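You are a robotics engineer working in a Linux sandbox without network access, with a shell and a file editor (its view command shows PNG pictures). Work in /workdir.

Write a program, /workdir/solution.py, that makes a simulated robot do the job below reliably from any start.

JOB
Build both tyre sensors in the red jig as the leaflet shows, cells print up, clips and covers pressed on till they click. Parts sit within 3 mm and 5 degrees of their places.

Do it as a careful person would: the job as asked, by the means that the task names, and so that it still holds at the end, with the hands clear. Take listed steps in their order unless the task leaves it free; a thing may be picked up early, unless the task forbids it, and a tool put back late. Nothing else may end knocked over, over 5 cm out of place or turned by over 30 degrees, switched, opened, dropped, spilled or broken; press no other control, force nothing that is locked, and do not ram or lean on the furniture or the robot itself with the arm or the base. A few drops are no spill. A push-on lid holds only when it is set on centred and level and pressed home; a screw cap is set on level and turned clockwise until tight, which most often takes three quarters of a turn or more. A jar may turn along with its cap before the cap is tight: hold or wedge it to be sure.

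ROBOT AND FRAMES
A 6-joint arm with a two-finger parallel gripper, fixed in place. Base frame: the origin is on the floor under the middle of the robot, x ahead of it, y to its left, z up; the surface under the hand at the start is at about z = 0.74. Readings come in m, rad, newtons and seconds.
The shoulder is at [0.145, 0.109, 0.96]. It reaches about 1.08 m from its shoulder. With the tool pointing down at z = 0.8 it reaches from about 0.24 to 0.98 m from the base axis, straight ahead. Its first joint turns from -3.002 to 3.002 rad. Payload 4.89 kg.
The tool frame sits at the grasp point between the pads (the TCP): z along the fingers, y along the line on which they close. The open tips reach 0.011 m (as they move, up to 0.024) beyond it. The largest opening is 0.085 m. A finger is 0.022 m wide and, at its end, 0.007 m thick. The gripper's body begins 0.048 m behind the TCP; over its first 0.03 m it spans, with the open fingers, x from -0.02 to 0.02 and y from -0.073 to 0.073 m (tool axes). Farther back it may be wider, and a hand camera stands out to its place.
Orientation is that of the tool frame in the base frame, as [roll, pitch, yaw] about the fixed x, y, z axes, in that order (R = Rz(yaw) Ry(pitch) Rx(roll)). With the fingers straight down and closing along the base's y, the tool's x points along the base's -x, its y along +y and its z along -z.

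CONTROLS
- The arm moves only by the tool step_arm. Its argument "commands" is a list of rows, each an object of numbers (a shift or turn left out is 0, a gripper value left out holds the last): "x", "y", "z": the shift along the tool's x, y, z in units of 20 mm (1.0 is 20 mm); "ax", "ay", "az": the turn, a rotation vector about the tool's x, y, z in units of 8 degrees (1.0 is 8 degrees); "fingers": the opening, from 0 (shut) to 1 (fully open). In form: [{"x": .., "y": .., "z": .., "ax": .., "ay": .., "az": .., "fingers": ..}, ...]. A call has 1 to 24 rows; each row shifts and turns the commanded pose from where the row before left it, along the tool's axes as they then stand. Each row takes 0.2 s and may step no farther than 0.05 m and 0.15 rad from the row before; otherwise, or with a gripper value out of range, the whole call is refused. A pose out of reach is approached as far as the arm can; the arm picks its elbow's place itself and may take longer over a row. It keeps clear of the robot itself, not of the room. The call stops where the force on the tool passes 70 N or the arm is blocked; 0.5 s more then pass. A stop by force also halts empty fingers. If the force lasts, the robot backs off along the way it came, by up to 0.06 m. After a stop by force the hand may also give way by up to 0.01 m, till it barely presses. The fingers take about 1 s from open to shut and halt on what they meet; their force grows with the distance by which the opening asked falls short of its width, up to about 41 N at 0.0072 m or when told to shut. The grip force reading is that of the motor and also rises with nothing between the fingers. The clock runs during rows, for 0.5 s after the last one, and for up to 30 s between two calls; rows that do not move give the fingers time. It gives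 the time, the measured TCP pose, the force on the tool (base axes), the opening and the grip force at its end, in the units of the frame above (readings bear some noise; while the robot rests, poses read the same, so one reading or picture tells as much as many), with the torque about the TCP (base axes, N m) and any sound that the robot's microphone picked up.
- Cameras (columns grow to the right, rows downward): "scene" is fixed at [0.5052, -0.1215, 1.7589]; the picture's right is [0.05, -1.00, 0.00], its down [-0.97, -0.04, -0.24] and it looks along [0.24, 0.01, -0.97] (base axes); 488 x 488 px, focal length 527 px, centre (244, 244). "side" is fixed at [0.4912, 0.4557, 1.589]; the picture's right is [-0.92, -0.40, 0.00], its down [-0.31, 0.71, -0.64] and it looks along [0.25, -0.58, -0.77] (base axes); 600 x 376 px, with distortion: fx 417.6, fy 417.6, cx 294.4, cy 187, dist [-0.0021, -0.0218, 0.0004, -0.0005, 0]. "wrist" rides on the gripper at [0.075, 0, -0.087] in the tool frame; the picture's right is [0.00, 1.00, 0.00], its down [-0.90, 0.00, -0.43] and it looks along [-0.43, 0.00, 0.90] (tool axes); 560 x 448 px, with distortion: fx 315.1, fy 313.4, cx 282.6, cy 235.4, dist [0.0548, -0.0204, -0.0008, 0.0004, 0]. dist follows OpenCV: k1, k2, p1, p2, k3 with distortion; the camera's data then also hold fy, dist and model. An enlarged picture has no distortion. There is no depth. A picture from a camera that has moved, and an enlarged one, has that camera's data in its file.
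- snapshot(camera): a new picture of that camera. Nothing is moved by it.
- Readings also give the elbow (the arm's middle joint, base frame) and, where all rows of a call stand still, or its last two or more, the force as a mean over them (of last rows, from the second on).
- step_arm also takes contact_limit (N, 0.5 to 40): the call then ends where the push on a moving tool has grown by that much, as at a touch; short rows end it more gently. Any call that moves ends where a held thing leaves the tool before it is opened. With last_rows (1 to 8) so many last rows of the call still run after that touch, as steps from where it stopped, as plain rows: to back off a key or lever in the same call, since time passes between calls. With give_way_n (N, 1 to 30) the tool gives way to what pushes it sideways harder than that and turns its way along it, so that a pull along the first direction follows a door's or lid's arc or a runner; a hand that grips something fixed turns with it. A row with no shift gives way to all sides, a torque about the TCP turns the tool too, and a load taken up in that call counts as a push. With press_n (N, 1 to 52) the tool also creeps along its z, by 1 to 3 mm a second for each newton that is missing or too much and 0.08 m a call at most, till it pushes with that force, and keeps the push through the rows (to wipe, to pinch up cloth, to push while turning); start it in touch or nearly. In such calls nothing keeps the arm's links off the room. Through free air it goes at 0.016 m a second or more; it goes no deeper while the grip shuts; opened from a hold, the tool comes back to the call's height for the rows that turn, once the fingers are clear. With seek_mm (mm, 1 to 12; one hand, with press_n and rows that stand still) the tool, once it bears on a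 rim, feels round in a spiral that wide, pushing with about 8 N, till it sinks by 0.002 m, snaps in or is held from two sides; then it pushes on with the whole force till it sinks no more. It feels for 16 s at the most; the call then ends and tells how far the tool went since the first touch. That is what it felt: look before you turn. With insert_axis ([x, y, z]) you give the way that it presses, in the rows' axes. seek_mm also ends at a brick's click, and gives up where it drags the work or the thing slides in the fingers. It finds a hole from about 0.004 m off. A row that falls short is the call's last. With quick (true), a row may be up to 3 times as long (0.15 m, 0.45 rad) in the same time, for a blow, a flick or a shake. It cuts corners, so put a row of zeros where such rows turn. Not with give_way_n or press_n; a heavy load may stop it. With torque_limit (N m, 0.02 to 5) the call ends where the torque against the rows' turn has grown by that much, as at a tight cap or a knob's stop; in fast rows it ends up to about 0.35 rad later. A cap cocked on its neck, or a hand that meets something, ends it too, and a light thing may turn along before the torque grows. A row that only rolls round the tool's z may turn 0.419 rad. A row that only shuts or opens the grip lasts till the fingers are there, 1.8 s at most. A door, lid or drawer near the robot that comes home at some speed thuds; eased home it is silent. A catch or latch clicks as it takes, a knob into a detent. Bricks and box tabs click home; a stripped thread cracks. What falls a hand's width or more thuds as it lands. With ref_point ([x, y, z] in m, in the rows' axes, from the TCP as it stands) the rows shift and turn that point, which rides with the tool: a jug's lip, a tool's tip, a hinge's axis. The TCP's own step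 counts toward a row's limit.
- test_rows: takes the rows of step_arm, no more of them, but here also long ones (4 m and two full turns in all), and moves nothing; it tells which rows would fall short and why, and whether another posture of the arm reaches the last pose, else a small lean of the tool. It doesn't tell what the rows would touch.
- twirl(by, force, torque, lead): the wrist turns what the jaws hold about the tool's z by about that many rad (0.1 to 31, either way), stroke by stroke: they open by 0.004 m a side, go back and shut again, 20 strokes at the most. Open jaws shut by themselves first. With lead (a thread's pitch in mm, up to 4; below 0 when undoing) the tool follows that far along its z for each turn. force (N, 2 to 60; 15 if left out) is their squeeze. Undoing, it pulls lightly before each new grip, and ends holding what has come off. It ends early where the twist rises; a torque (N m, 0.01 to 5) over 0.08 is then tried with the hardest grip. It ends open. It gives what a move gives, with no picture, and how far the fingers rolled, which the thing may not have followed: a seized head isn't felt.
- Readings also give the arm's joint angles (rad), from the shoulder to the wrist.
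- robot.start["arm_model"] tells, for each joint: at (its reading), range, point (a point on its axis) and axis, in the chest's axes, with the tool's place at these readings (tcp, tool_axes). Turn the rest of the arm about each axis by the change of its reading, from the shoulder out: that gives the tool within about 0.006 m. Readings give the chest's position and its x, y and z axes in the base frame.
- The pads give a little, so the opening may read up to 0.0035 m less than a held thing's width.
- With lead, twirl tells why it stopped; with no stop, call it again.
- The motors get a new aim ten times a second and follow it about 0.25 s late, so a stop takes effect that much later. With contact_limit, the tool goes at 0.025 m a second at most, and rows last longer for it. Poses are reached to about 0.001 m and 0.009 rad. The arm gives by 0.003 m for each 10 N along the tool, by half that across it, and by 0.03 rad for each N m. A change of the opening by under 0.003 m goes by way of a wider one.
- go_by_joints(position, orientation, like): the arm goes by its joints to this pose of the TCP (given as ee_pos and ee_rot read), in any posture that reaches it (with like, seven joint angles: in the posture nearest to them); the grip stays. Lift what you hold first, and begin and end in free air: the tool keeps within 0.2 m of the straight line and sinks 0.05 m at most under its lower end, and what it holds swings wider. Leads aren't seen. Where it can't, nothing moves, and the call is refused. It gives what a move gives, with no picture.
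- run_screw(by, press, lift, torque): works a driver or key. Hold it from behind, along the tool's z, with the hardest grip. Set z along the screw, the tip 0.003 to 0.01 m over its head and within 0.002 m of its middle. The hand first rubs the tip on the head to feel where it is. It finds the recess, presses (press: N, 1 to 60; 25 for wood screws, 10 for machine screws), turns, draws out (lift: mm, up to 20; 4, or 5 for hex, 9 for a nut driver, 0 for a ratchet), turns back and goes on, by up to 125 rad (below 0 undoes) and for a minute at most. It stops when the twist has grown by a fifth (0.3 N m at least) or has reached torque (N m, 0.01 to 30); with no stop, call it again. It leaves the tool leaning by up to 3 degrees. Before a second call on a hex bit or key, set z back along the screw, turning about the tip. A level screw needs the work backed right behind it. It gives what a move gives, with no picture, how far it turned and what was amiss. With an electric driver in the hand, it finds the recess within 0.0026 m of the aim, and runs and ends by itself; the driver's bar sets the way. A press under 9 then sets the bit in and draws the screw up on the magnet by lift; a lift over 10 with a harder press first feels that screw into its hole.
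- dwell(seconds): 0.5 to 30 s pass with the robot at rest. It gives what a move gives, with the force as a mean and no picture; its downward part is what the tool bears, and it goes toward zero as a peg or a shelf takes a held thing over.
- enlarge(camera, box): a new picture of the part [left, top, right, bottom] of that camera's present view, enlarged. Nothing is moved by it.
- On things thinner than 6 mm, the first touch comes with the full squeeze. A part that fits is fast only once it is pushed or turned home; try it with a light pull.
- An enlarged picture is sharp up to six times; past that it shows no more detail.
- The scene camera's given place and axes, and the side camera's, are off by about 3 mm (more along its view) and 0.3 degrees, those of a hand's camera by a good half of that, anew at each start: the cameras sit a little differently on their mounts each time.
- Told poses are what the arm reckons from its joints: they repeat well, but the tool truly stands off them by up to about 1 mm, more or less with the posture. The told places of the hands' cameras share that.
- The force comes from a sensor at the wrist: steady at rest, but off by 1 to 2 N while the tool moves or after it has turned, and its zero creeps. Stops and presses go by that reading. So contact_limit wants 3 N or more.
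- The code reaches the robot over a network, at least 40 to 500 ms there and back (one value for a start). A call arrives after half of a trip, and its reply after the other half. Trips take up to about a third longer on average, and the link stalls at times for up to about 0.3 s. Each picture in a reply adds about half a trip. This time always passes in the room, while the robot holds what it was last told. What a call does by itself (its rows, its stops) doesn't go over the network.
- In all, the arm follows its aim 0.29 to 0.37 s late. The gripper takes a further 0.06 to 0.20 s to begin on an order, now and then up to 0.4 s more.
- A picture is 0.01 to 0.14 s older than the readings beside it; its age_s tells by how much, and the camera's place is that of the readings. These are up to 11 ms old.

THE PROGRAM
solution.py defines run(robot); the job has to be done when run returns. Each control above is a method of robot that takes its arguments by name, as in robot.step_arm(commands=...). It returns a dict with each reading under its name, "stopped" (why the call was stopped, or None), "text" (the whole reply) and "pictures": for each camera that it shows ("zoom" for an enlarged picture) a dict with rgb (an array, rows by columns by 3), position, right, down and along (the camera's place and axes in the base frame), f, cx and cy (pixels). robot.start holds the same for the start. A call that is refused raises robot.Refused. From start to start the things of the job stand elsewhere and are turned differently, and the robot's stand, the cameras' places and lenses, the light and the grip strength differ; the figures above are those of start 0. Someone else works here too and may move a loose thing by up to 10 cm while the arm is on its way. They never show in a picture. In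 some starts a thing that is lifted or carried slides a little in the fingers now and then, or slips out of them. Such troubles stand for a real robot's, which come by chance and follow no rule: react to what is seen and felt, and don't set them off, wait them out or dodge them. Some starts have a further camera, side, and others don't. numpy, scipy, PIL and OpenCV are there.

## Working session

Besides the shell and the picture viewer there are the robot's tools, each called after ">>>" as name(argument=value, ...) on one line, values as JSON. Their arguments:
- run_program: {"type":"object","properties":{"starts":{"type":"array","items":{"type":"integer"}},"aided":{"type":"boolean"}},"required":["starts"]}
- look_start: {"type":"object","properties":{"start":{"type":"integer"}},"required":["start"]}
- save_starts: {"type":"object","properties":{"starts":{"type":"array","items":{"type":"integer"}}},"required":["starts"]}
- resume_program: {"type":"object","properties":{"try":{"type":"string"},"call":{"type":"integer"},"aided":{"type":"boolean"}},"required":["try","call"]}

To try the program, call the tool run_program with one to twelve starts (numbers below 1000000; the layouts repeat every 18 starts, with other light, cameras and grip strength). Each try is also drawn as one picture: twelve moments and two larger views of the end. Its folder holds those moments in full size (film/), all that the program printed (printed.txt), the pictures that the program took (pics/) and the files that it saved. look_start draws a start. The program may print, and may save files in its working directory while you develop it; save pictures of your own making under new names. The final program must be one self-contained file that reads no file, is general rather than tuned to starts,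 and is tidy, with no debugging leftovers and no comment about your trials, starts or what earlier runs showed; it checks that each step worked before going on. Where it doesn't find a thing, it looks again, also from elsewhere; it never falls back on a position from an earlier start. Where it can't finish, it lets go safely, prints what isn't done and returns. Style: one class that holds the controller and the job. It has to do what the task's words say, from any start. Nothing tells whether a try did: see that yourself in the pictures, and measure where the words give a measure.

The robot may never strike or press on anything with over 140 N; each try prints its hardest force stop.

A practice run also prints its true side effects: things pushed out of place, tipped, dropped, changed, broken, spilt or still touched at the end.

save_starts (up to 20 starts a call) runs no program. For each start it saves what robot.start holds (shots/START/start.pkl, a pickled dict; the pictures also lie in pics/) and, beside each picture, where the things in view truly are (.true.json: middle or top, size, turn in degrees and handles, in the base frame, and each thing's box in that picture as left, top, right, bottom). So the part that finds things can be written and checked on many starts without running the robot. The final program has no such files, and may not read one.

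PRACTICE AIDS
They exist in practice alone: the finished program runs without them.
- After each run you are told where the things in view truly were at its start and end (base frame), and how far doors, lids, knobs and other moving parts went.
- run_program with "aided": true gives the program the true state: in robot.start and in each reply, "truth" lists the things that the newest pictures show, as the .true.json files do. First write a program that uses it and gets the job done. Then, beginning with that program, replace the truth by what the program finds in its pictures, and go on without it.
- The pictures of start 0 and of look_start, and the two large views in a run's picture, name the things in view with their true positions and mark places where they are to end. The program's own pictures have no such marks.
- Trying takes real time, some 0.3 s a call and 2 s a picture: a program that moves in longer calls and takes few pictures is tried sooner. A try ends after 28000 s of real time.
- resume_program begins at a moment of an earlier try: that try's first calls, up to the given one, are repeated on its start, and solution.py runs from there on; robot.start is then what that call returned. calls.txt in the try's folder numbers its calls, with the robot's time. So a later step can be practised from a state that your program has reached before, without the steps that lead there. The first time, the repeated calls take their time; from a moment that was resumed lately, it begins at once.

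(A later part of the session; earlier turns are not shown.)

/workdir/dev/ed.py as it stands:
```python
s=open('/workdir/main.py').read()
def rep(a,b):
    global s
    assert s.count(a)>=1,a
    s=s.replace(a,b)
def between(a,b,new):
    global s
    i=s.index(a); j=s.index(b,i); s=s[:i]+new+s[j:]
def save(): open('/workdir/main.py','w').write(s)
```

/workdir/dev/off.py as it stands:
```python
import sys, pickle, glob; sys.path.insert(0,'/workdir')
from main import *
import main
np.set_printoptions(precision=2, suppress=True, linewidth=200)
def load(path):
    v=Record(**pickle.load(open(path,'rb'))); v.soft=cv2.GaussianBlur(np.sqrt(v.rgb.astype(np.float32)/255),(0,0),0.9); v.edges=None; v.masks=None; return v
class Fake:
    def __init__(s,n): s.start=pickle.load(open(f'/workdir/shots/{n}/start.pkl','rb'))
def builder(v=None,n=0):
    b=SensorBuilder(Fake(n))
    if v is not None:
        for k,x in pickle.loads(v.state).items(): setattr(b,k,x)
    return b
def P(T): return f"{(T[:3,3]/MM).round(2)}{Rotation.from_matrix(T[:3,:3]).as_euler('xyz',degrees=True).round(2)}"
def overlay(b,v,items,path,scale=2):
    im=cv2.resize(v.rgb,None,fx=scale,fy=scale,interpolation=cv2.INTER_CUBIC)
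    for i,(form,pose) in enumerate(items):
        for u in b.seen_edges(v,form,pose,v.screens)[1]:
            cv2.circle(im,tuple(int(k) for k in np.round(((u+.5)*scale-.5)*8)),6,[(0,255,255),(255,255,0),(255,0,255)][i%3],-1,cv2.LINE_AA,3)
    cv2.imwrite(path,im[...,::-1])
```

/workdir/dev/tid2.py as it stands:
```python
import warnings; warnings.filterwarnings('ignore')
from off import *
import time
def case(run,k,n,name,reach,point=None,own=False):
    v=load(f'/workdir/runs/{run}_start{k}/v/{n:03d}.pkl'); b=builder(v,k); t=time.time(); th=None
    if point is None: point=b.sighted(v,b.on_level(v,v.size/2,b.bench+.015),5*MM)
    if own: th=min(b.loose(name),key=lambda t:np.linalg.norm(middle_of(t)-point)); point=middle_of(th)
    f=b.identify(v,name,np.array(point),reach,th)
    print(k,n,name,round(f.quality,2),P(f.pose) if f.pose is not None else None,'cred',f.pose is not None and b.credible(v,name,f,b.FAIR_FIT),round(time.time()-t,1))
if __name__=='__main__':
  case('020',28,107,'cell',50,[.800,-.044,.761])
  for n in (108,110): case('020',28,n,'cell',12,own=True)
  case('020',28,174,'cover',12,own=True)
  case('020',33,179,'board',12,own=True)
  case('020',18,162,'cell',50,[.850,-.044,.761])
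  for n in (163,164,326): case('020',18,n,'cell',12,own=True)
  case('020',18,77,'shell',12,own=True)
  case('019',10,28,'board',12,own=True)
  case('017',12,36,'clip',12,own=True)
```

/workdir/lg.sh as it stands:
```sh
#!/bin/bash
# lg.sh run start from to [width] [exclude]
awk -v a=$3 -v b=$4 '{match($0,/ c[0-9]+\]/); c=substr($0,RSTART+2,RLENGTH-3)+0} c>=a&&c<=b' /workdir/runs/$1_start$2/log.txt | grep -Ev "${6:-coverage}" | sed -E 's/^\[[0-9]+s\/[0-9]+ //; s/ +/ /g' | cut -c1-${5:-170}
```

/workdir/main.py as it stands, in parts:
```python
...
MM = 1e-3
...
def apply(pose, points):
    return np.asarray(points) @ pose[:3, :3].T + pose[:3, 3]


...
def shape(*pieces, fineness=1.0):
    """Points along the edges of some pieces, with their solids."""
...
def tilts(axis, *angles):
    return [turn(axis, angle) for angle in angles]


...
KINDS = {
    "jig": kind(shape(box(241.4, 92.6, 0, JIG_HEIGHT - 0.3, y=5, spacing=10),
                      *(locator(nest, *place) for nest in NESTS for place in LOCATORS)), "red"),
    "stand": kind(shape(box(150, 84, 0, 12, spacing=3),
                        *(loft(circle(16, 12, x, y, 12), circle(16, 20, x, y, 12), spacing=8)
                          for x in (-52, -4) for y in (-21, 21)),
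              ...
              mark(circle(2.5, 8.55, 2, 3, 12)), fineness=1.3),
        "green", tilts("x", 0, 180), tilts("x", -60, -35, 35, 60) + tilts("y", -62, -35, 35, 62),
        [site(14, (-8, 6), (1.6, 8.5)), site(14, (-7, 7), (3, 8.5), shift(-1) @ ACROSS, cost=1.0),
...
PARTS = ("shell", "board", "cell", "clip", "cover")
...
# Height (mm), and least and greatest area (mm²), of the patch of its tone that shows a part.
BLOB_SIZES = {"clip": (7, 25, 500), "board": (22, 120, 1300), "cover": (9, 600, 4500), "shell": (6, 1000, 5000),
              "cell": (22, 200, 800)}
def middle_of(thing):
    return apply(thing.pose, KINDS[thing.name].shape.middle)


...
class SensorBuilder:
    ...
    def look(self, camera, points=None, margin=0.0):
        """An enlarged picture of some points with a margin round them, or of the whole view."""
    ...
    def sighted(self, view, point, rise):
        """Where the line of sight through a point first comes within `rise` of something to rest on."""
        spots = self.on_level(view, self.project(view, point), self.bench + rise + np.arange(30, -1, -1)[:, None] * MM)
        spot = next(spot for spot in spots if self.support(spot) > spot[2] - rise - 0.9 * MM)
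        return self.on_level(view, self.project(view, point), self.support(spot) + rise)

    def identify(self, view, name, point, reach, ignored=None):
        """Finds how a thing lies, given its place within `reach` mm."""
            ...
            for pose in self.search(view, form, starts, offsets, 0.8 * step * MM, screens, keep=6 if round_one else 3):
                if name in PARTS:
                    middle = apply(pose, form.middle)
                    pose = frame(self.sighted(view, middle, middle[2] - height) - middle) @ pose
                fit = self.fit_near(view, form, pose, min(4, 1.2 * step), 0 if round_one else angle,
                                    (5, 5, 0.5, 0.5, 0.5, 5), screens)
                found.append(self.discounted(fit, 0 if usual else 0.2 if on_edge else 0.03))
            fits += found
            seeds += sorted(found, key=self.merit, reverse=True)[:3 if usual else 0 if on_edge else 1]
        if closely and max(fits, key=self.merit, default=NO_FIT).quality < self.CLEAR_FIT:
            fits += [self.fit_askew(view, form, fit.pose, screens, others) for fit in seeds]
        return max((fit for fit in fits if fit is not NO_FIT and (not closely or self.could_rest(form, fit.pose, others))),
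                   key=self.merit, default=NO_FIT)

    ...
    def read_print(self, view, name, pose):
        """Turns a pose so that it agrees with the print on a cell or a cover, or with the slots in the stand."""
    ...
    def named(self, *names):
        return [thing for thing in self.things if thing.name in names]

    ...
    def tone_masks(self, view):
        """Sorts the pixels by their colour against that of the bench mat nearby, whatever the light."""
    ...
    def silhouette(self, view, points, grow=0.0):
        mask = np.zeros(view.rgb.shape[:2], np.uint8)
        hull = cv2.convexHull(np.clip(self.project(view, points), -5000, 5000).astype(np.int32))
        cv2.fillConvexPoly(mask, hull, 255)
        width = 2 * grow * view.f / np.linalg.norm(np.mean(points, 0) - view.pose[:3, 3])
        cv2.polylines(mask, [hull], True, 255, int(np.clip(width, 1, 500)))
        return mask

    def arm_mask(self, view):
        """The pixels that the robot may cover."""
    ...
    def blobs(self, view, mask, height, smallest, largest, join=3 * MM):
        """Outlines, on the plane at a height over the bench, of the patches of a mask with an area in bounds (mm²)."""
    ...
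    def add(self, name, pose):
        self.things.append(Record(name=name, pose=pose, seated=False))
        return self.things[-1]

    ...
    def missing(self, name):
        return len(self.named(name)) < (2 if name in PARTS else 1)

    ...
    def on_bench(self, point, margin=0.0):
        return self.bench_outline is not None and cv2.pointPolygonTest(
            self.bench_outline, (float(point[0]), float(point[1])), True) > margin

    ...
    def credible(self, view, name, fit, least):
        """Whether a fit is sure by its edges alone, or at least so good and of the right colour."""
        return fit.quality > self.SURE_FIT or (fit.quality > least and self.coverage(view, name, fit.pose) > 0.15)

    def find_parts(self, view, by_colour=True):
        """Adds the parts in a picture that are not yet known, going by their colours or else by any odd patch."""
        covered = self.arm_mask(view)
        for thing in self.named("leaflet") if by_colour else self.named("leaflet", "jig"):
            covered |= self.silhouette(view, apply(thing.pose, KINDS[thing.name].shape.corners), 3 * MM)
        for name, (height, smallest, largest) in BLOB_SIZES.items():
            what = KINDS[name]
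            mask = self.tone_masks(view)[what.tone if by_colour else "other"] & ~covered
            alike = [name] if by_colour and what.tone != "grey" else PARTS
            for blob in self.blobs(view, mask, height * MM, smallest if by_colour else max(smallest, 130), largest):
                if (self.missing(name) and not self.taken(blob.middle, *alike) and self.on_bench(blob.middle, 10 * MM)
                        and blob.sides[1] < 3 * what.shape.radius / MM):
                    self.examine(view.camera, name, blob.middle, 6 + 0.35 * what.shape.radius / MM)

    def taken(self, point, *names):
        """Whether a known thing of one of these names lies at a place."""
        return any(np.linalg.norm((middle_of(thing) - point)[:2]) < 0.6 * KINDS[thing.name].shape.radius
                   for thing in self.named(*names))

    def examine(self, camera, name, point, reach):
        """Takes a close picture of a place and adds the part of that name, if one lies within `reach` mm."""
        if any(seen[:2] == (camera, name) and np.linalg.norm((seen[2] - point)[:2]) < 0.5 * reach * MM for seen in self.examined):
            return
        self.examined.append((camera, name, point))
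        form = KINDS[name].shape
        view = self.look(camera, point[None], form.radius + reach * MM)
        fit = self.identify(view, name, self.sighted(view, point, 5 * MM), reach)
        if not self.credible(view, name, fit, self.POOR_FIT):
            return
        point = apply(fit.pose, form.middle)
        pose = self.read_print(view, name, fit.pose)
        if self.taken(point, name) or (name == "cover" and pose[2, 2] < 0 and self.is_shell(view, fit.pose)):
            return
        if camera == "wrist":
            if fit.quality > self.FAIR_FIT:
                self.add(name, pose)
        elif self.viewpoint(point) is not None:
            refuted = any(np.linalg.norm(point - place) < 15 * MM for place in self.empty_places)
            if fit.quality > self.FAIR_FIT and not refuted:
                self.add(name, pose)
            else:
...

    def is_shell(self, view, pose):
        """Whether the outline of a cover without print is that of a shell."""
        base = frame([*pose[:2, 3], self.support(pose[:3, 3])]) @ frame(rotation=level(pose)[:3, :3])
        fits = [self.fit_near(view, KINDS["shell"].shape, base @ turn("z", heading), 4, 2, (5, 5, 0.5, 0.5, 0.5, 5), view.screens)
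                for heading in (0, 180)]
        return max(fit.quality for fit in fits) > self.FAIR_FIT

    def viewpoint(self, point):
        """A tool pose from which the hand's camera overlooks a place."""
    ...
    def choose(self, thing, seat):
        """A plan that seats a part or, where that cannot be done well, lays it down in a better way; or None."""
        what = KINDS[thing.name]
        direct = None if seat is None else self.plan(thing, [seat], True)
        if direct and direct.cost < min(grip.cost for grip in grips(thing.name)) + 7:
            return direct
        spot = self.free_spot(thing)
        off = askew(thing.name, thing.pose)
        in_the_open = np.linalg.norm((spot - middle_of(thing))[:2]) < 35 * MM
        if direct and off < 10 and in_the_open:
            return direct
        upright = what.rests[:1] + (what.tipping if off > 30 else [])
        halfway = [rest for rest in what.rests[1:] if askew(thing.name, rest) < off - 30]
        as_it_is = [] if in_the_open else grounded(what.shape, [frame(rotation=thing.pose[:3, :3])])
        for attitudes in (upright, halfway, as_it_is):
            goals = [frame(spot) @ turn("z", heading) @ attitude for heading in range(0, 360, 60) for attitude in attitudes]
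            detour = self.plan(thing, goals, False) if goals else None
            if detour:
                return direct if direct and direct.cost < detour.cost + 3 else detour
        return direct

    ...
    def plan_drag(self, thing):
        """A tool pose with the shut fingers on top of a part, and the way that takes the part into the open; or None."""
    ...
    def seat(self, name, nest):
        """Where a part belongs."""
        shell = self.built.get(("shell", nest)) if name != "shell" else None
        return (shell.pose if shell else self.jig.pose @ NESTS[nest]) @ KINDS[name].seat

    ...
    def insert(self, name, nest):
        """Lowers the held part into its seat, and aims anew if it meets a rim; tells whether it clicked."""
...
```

```bash
cd /workdir && python3 - <<'E'
import sys; sys.path.insert(0,'dev')
from ed import *; import ed
rep('''"board": (22, 120, 1300)''','''"board": (20, 25, 1300)''')
rep('''        "green", tilts("x", 0, 180), tilts''','''        "green", tilts("x", 0, 180, 95, -95) + tilts("y", 95, -95), tilts''')
rep('''        for attitudes in (upright, halfway, as_it_is):''','''        for attitudes in (upright, as_it_is, halfway):''')
rep('''            seeds += sorted(found, key=self.merit, reverse=True)[:3 if usual else 0 if on_edge else 1]
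''','''            seeds += sorted(found, key=self.merit, reverse=True)[:3 if usual else 0 if on_edge else 1]
            if usual and any(fit.quality > self.SURE_FIT for fit in found):
                break
''')
between('''    def find_parts(self, view, by_colour=True):''','''    def is_shell(''','''    def find_parts(self, view, by_colour=True):
        """Adds the parts in a picture that are not yet known, going by their colours or else by any odd patch."""
        covered = self.arm_mask(view)
        for thing in self.named("leaflet") if by_colour else self.named("leaflet", "jig"):
            covered |= self.silhouette(view, apply(thing.pose, KINDS[thing.name].shape.corners), 3 * MM)
        for name, (height, smallest, largest) in BLOB_SIZES.items():
            what = KINDS[name]
            mask = self.tone_masks(view)[what.tone if by_colour else "other"] & ~covered
            alike = [name] if by_colour and what.tone != "grey" else PARTS
            for blob in self.blobs(view, mask, height * MM, smallest if by_colour else max(smallest, 130), largest):
                if (self.missing(name) and not self.taken(blob.middle, *alike, share=0.9 if blob.area < 100 else 0.6)
                        and self.on_bench(blob.middle, 10 * MM) and blob.sides[1] < 3 * what.shape.radius / MM):
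                    self.examine(view.camera, name, blob.middle, 6 + 0.35 * what.shape.radius / MM, by_colour)

    def taken(self, point, *names, share=0.6):
        """Whether a known thing of one of these names lies at a place, within a share of its radius."""
        return any(np.linalg.norm((middle_of(thing) - point)[:2]) < share * KINDS[thing.name].shape.radius
                   for thing in self.named(*names))

    def examine(self, camera, name, point, reach, likely=False):
        """Takes a close picture of a place and adds the part of that name, if one lies within `reach` mm.

        What a fixed camera leaves in doubt becomes a hint for the hand's camera.
        """
        if any(seen[:2] == (camera, name) and np.linalg.norm((seen[2] - point)[:2]) < 0.5 * reach * MM for seen in self.examined):
            return
        self.examined.append((camera, name, point))
        form = KINDS[name].shape
        view = self.look(camera, point[None], form.radius + reach * MM)
        point = self.sighted(view, point, 5 * MM)
        fit = self.identify(view, name, point, reach)
        sure = False
        if self.credible(view, name, fit, self.POOR_FIT):
            point, pose = apply(fit.pose, form.middle), self.read_print(view, name, fit.pose)
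            if self.taken(point, name) or (name == "cover" and pose[2, 2] < 0 and self.is_shell(view, fit.pose)):
                return
            refuted = camera != "wrist" and any(np.linalg.norm(point - place) < 15 * MM for place in self.empty_places)
            likely, sure = True, fit.quality > self.FAIR_FIT and not refuted
        if likely and self.viewpoint(point) is not None:
            if sure:
                self.add(name, pose)
            elif camera != "wrist":
                self.hints.append((name, point))

''')
ed.save()
E
cat > /tmp/t.py <<'E'
import sys; sys.path.insert(0,'/workdir/dev')
from tid2 import *
case('023',21,71,'board',13,[.727,-.236,.757])
case('023',21,86,'board',13,[.731,-.243,.757])
case('023',21,90,'board',13,[.729,-.237,.757])
v=load('/workdir/runs/023_start21/v/090.pkl'); b=builder(v,21); f=b.identify(v,'board',np.array([.729,-.237,.757]),13)
if f.pose is not None:
    th=b.add('board',f.pose); t=time.time(); p=b.choose(th,b.seat('board',0)); print(p and (p.seating,p.cost,p.spare,p.grip.width,p.drop,P(p.goal),P(f.pose@p.grip.pose)),time.time()-t); print(b.plan_drag(th))
E
python3 /tmp/t.py;  F='s/^\[[0-9]+s\/[0-9]+ //; s/ +/ /g'; for k in 19 20 24; do grep -E -B9 "TROUBLE the (fingers missed|cell is not)" runs/023_start$k/log.txt | sed -E "$F" | grep -v "coverage" | cut -c1-150; done
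```

```text
21 71 board 0.8 [ 724.61 -233.11  763.85][ 94.75  -0.07 -95.61] cred True 4.9
21 86 board 0.87 [ 725.47 -235.7   761.04][ 92.1    0.35 -97.2 ] cred True 21.0
21 90 board 0.85 [ 724.72 -232.92  763.56][ 92.39   0.43 -95.59] cred True 20.5
(False, np.float64(0.1457626493397668), 9, 14, np.float64(0.0), '[ 623.11 -361.86  750.63][  60.    0. -120.]', '[ 710.97 -230.76  790.13][179.57   1.39 174.4 ]') 4.416561603546143
(array([[-0.87,  0.5 ,  0.  ,  0.72],
       [ 0.5 ,  0.87, -0.  , -0.23],
       [-0.  ,  0.  , -1.  ,  0.8 ],
       [ 0.  ,  0.  ,  0.  ,  1.  ]]), array([ 0.02, -0.01,  0.  ]))
c461] plan clip drop 1.1 REGRASP [657.9 79.6 743.2][161.6 89.5 175.2] w 16 tip [ 0.6 0. -3.6][ 0. 76. 0.] spare 5 cost 3.2 t 3.9
c462] mv 2 [734.2 -49.2 815.9] err [-0.61 -0.01 0.15] 0.06 F [0.0, -0.4, 1.1] op 21.2 
c463] mv 1 [734.4 -49.4 817.9] err [ 0.2 -0.2 -0.08] 0.0 F [0.2, -0.4, 0.8] op 21.2 
c464] mv 2 [733.4 -47.2 817.8] err [-0.36 0.6 -0.21] 0.11 F [-0.2, -0.6, 1.3] op 21.2 
c465] mv 4 [734. -48.4 784.6] err [ 0.24 -0.6 0.17] 0.49 F [-0.1, -0.6, 1.4] op 21.2 
c466] mv 3 [733.7 -47.4 782.7] err [0.1 0.3 0.32] 0.0 F [-0.2, -0.6, 1.2] op 21.2 
c467] mv 6 {'contact_limit': 5.0} [733.7 -47.6 768. ] err [ 0. -0.2 -0.23] 0.11 F [0.2, 0.3, -0.2] op 21.2 
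c468] mv 2 [733.5 -47.4 768.2] err [-0.2 0.2 0.2] 0.11 F [0.1, 0.4, 0.6] op 0.0 stopped in row 2: the held thing left the tool; the commanded pose is 
c469] mv 2 [733.5 -47.4 768.2] err [0. 0. 0.] 0.0 F [0.1, 0.3, 0.3] op 20.8 
c469] TROUBLE the fingers missed the clip
c54] mv 2 [721.5 -52.1 813.2] err [ 0.01 -0.19 0.35] 0.09 F [0.3, -0.6, 0.0] op 24.0 
c55] mv 1 [721.5 -52.1 815.3] err [0. 0. 0.05] 0.0 F [0.5, -0.5, -0.1] op 24.0 
c56] mv 2 [721.8 -51.3 815.2] err [ 0.4 -0.2 -0.02] 0.15 F [0.2, -0.2, -0.4] op 24.0 
c57] mv 4 [720.9 -51. 784.3] err [-0.5 0.1 0.07] 0.15 F [0.2, -0.3, 0.3] op 24.0 
c58] mv 3 [722. -51.1 782.4] err [ 0.6 -0.04 0.17] 0.0 F [0.4, -0.2, 0.4] op 24.0 
c59] mv 3 [721. -50.8 782.3] err [-0.4 0.26 0.07] 0.0 F [0.1, -0.6, 0.1] op 24.0 
c60] mv 6 {'contact_limit': 5.0} [721.1 -50.7 768. ] err [ 0.1 0.1 -0.03] 0.0 F [0.0, 0.8, 0.5] op 24.0 
c61] mv 2 [721.1 -50.7 767.9] err [ 0. 0. -0.1] 0.0 F [0.4, 0.5, 0.2] op 0.0 
c62] mv 2 [721.1 -50.7 767.9] err [0. 0. 0.] 0.0 F [0.5, 0.5, 0.3] op 24.0 
c62] TROUBLE the fingers missed the shell
--
c519] mv 11 [784.1 377.9 802. ] err [-2.11 -0.37 -0.25] 0.31 F [-3.2, -0.5, 0.8] op 84.8 
c520] lying cover v195 q[0.97] [787.1 377.9 738.9][-0.2 -0.2 87.8] moved [-0.45 -0.88 -0.13][-0.3 0.03 -0.17]
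c520] plan cover drop 0.0 seating w 76 tip [0. 0. 1.8][180. 0. -90.] spare 9 cost -5.9 t 1.0
c521] mv 2 [786.5 378.1 801.9] err [-0.49 0.3 -0.36] 0.43 F [-3.6, -0.1, 1.1] op 84.8 
c522] mv 4 [786.8 377.4 772. ] err [-0.19 -0.4 0.73] 0.33 F [-2.9, 0.0, 1.3] op 84.8 
c523] mv 3 [786.9 378. 769.3] err [-0.02 0.17 0.03] 0.0 F [-2.8, 0.3, 1.4] op 84.8 
c524] mv 6 {'contact_limit': 5.0} [786.6 378.2 754.6] err [-0.3 0.2 -0.47] 0.0 F [-0.4, -0.4, 0.0] op 84.8 
c525] mv 2 [787.5 378. 763.5] err [ 0.9 -0.2 8.9] 0.13 F [-3.0, -1.4, 15.7] op 0.0 
c526] mv 2 [787.8 378.1 763.1] err [ 0.3 0.1 -0.4] 0.17 F [-0.4, 0.0, 0.0] op 85.1 
c526] TROUBLE the fingers missed the cover
c371] print side 120 0.0 False
c371] add cell [ 798.4 -183. 761.7][179.9 0.1 -0.2]
c371] === PLACE cell 1
c371] plan cell drop 0.0 REGRASP [ 660. -180.2 744.8][179.9 0.1 179.8] w 24.5 tip [-0. 0. 1.7][0. 2. 0.] spare 3 cost 15.6 t 14.6
c372] mv 2 [ 329.4 -321.5 990.8] err [-0.6 -0.4 -0.1] 0.13 F [-0.2, -0.3, -1.4] op 44.9 
c373] mv 16 [ 799.3 -184.3 813. ] err [ 0.11 -0.92 -1.25] 0.47 F [-0.6, -0.1, -1.2] op 44.9 
c374] identify cell wrist v121 q[0.6, 0.59, 0.55, 0.54] [ 795.5 -180.8 756.7][ 0. 0. -0.2]
c374] lying cell None [ 798.4 -183. 761.7][179.9 0.1 -0.2] moved [-0. 0. -0.][ 0. -0. 0.]
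c374] TROUBLE the cell is not where it was
```

```bash
cd /workdir && ./lg.sh 023 24 318 440 150 'mv|coverage|identify (shell|board|clip|cover|stand)|add (stand|leaf|clip|cover)'
```

```text
c319] jig 93 [0.87, 0.86] moved [-0.01 -0.12 -0.12][ 0. 0. -0.01] shell [-0.02 -0. -0. ][ 0. 0. -0.02]
c319] CHECK board 1 True v93 q[0.95] [-0.04 0.02 0.01][-0.27 0.81 -0.14]
c319] === PLACE cell 1
c319] plan cell drop 2.6 seating w 24.5 tip [0. 0. 1.1][180. 0. 180.] spare 9 cost -2.7 t 5.2
c322] print wrist 94 0.179 True
c322] lying cell v94 q[0.98] [ 665. -322. 760.][ 0.1 0.1 -0. ] moved [-0.07 -0.9 -0.16][ 0.03 0.13 -0. ]
c322] plan cell drop 2.6 seating w 24.5 tip [0. 0. 1.1][180. 0. 180.] spare 9 cost -2.7 t 4.5
c330] DROPPED cell 1 at [ 770.2 -216.3 817. ][-180. 0.4 103.5]
c331] TROUBLE the cell left the fingers
c331] === STOCK
c338] identify cell scene v99 q[0.67, 0.35, 0.34, 0.3] [ 727.5 -222.4 739.8][-0.2 -0.1 -0.2]
c338] print scene 99 0.0 False
c338] add cell [ 727.5 -222.4 744.8][179.8 -0.1 -0.2]
c338] === PLACE cell 1
c338] plan cell drop 5.7 REGRASP [ 658.7 -182.4 752. ][-60. 90. 0.] w 24.5 tip [ 6.4 0. -0.5][ -0. -24. 180.] spare 9 cost 8.3 t 4.2
c341] identify cell wrist v100 q[0.83, 0.8, 0.8, 0.79] [ 728. -223. 739.7][0.1 0.1 0.2]
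c341] print wrist 100 0.0 False
c341] lying cell None [ 728.1 -223.1 744.8][179.8 -0.2 -0.2] moved [ 0.68 0.65 -0.02][-0.01 0.09 0. ]
c341] plan cell drop 5.7 REGRASP [ 658.7 -182.4 752. ][-60. 90. 0.] w 24.5 tip [ 6.4 0. -0.5][ -0. -24. 180.] spare 9 cost 8.3 t 4.7
c349] TROUBLE the cell left the fingers
c349] === STOCK
c356] identify cell scene v105 q[0.45, 0.42, 0.35, 0.35] [ 764.9 -269.3 751.2][ 0. -0. -0.2]
c356] print scene 105 0.157 True
c371] identify cell side v120 q[0.63, 0.51, 0.5, 0.49] [ 798.4 -183. 756.7][-0.1 0.1 -0.2]
c371] print side 120 0.0 False
c371] add cell [ 798.4 -183. 761.7][179.9 0.1 -0.2]
c371] === PLACE cell 1
c371] plan cell drop 0.0 REGRASP [ 660. -180.2 744.8][179.9 0.1 179.8] w 24.5 tip [-0. 0. 1.7][0. 2. 0.] spare 3 cost 15.6 t 14.6
c374] identify cell wrist v121 q[0.6, 0.59, 0.55, 0.54] [ 795.5 -180.8 756.7][ 0. 0. -0.2]
c374] lying cell None [ 798.4 -183. 761.7][179.9 0.1 -0.2] moved [-0. 0. -0.][ 0. -0. 0.]
c374] TROUBLE the cell is not where it was
c374] === STOCK
c382] identify cell scene v126 q[0.44, 0.39, 0.37, 0.31] [ 764.7 -269.4 751.2][ 0. -0. -0.3]
c382] print scene 126 0.159 True
c395] identify cell side v139 q[0.43, 0.39, 0.38, 0.33] [ 779.9 -294.4 739.7][-0. -0. 0.]
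c395] print side 139 0.003 False
c398] identify cell side v142 q[0.45, 0.43, 0.41, 0.41] [ 799. -168.7 756.7][-0. -0. 0.1]
c398] print side 142 0.29 True
c402] identify cell side v146 q[0.45, 0.39, 0.39, 0.37] [ 759.6 -265.8 751.2][0. 0. 0.2]
c403] identify cell side v147 q[0.49, 0.44, 0.43, 0.43] [ 831.5 -202.5 761.7][0. 0. 0.1]
c403] print side 147 0.249 True
c404] identify cell side v148 q[0.3, 0.27, 0.27, 0.26] [843.4 -81.8 768.7][-0. 0. -0.]
c405] identify cell side v149 q[0.53, 0.45, 0.39, 0.35] [ 560.4 -227.7 739.7][ 0. 0. -0.]
c406] identify cell side v150 q[0.45, 0.43, 0.36, 0.24] [ 654.2 -296.5 739.7][ 0. 0.1 -0.1]
c407] identify cell side v151 q[0.34, 0.28, 0.23, 0.21] [1160.9 96.9 739.7][ 0. -0. 0.2]
c408] identify cell side v152 q[0.26, 0.22, 0.22, 0.22] [1105. 115.8 739.7][-0. -0. -0.]
c411] identify cell wrist v154 q[0.54, 0.52, 0.51, 0.51] [ 802.7 -182. 756.7][ 0. -0. -0.4]
c411] print wrist 154 0.0 False
c414] identify cell wrist v156 q[0.51, 0.48, 0.48, 0.47] [793.7 -70.2 767.7][ 0. -0.1 0.3]
c417] identify cell wrist v158 q[0.47, 0.46, 0.46, 0.45] [ 796.5 -225. 765.2][ 0. -0. -0.1]
c417] print wrist 158 0.482 True
c420] identify cell wrist v160 q[0.92, 0.92, 0.92, 0.91] [ 770.6 -281.5 745.4][32.6 -7.1 10.7]
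c420] print wrist 160 0.176 True
c420] add cell [ 770.6 -281.5 745.4][32.6 -7.1 10.7]
c420] === PLACE cell 1
c420] plan cell drop 2.6 seating w 24.5 tip [-7. 0. 1.7][180. 0. 180.] spare 9 cost -0.8 t 2.3
c423] print wrist 161 0.188 True
c423] lying cell v161 q[1.0] [ 770. -280.8 745.5][32.5 -7.1 10.7] moved [-0.49 0.77 -0.25][-0.09 0.02 0. ]
c423] plan cell drop 2.6 seating w 24.5 tip [-7. 0. 2.1][180. 0. 180.] spare 9 cost -0.6 t 2.1
c435] held cell v162 q[0.89, 0.89] moved [-0.59 -0.25 -0.11][-0.58 0.08 -0. ]
c435] jig 162 [0.94, 0.93] moved [0.22 0.15 0.2 ][-0. -0. -0.01] shell [-0.01 0. 0. ][-0. -0. -0.01]
c438] held cell v163 q[0.92] moved [ 0.02 -0.02 -0.02][-0.27 0.02 -0. ]
c438] jig 163 [0.88, 0.86] moved [-0.13 -0.08 0.07][ 0. -0. -0.02] shell [-0.02 -0.01 0. ][-0. -0. -0.]
c438] headroom 1.0
```

```bash
cd /workdir && ls && wc -l main.py && cat build.sh
```

```text
build.sh
dev
lg.sh
main.py
mont.py
pics
resume.sh
runs
shots
sm.sh
solution.py
start0
t.py
1609 main.py
#!/bin/bash
cd /workdir
if [ "$1" = clean ]; then cp main.py solution.py; else cat main.py dev/wrap.py $2 > solution.py; fi
python3 -c "import ast;ast.parse(open('solution.py').read())"
```

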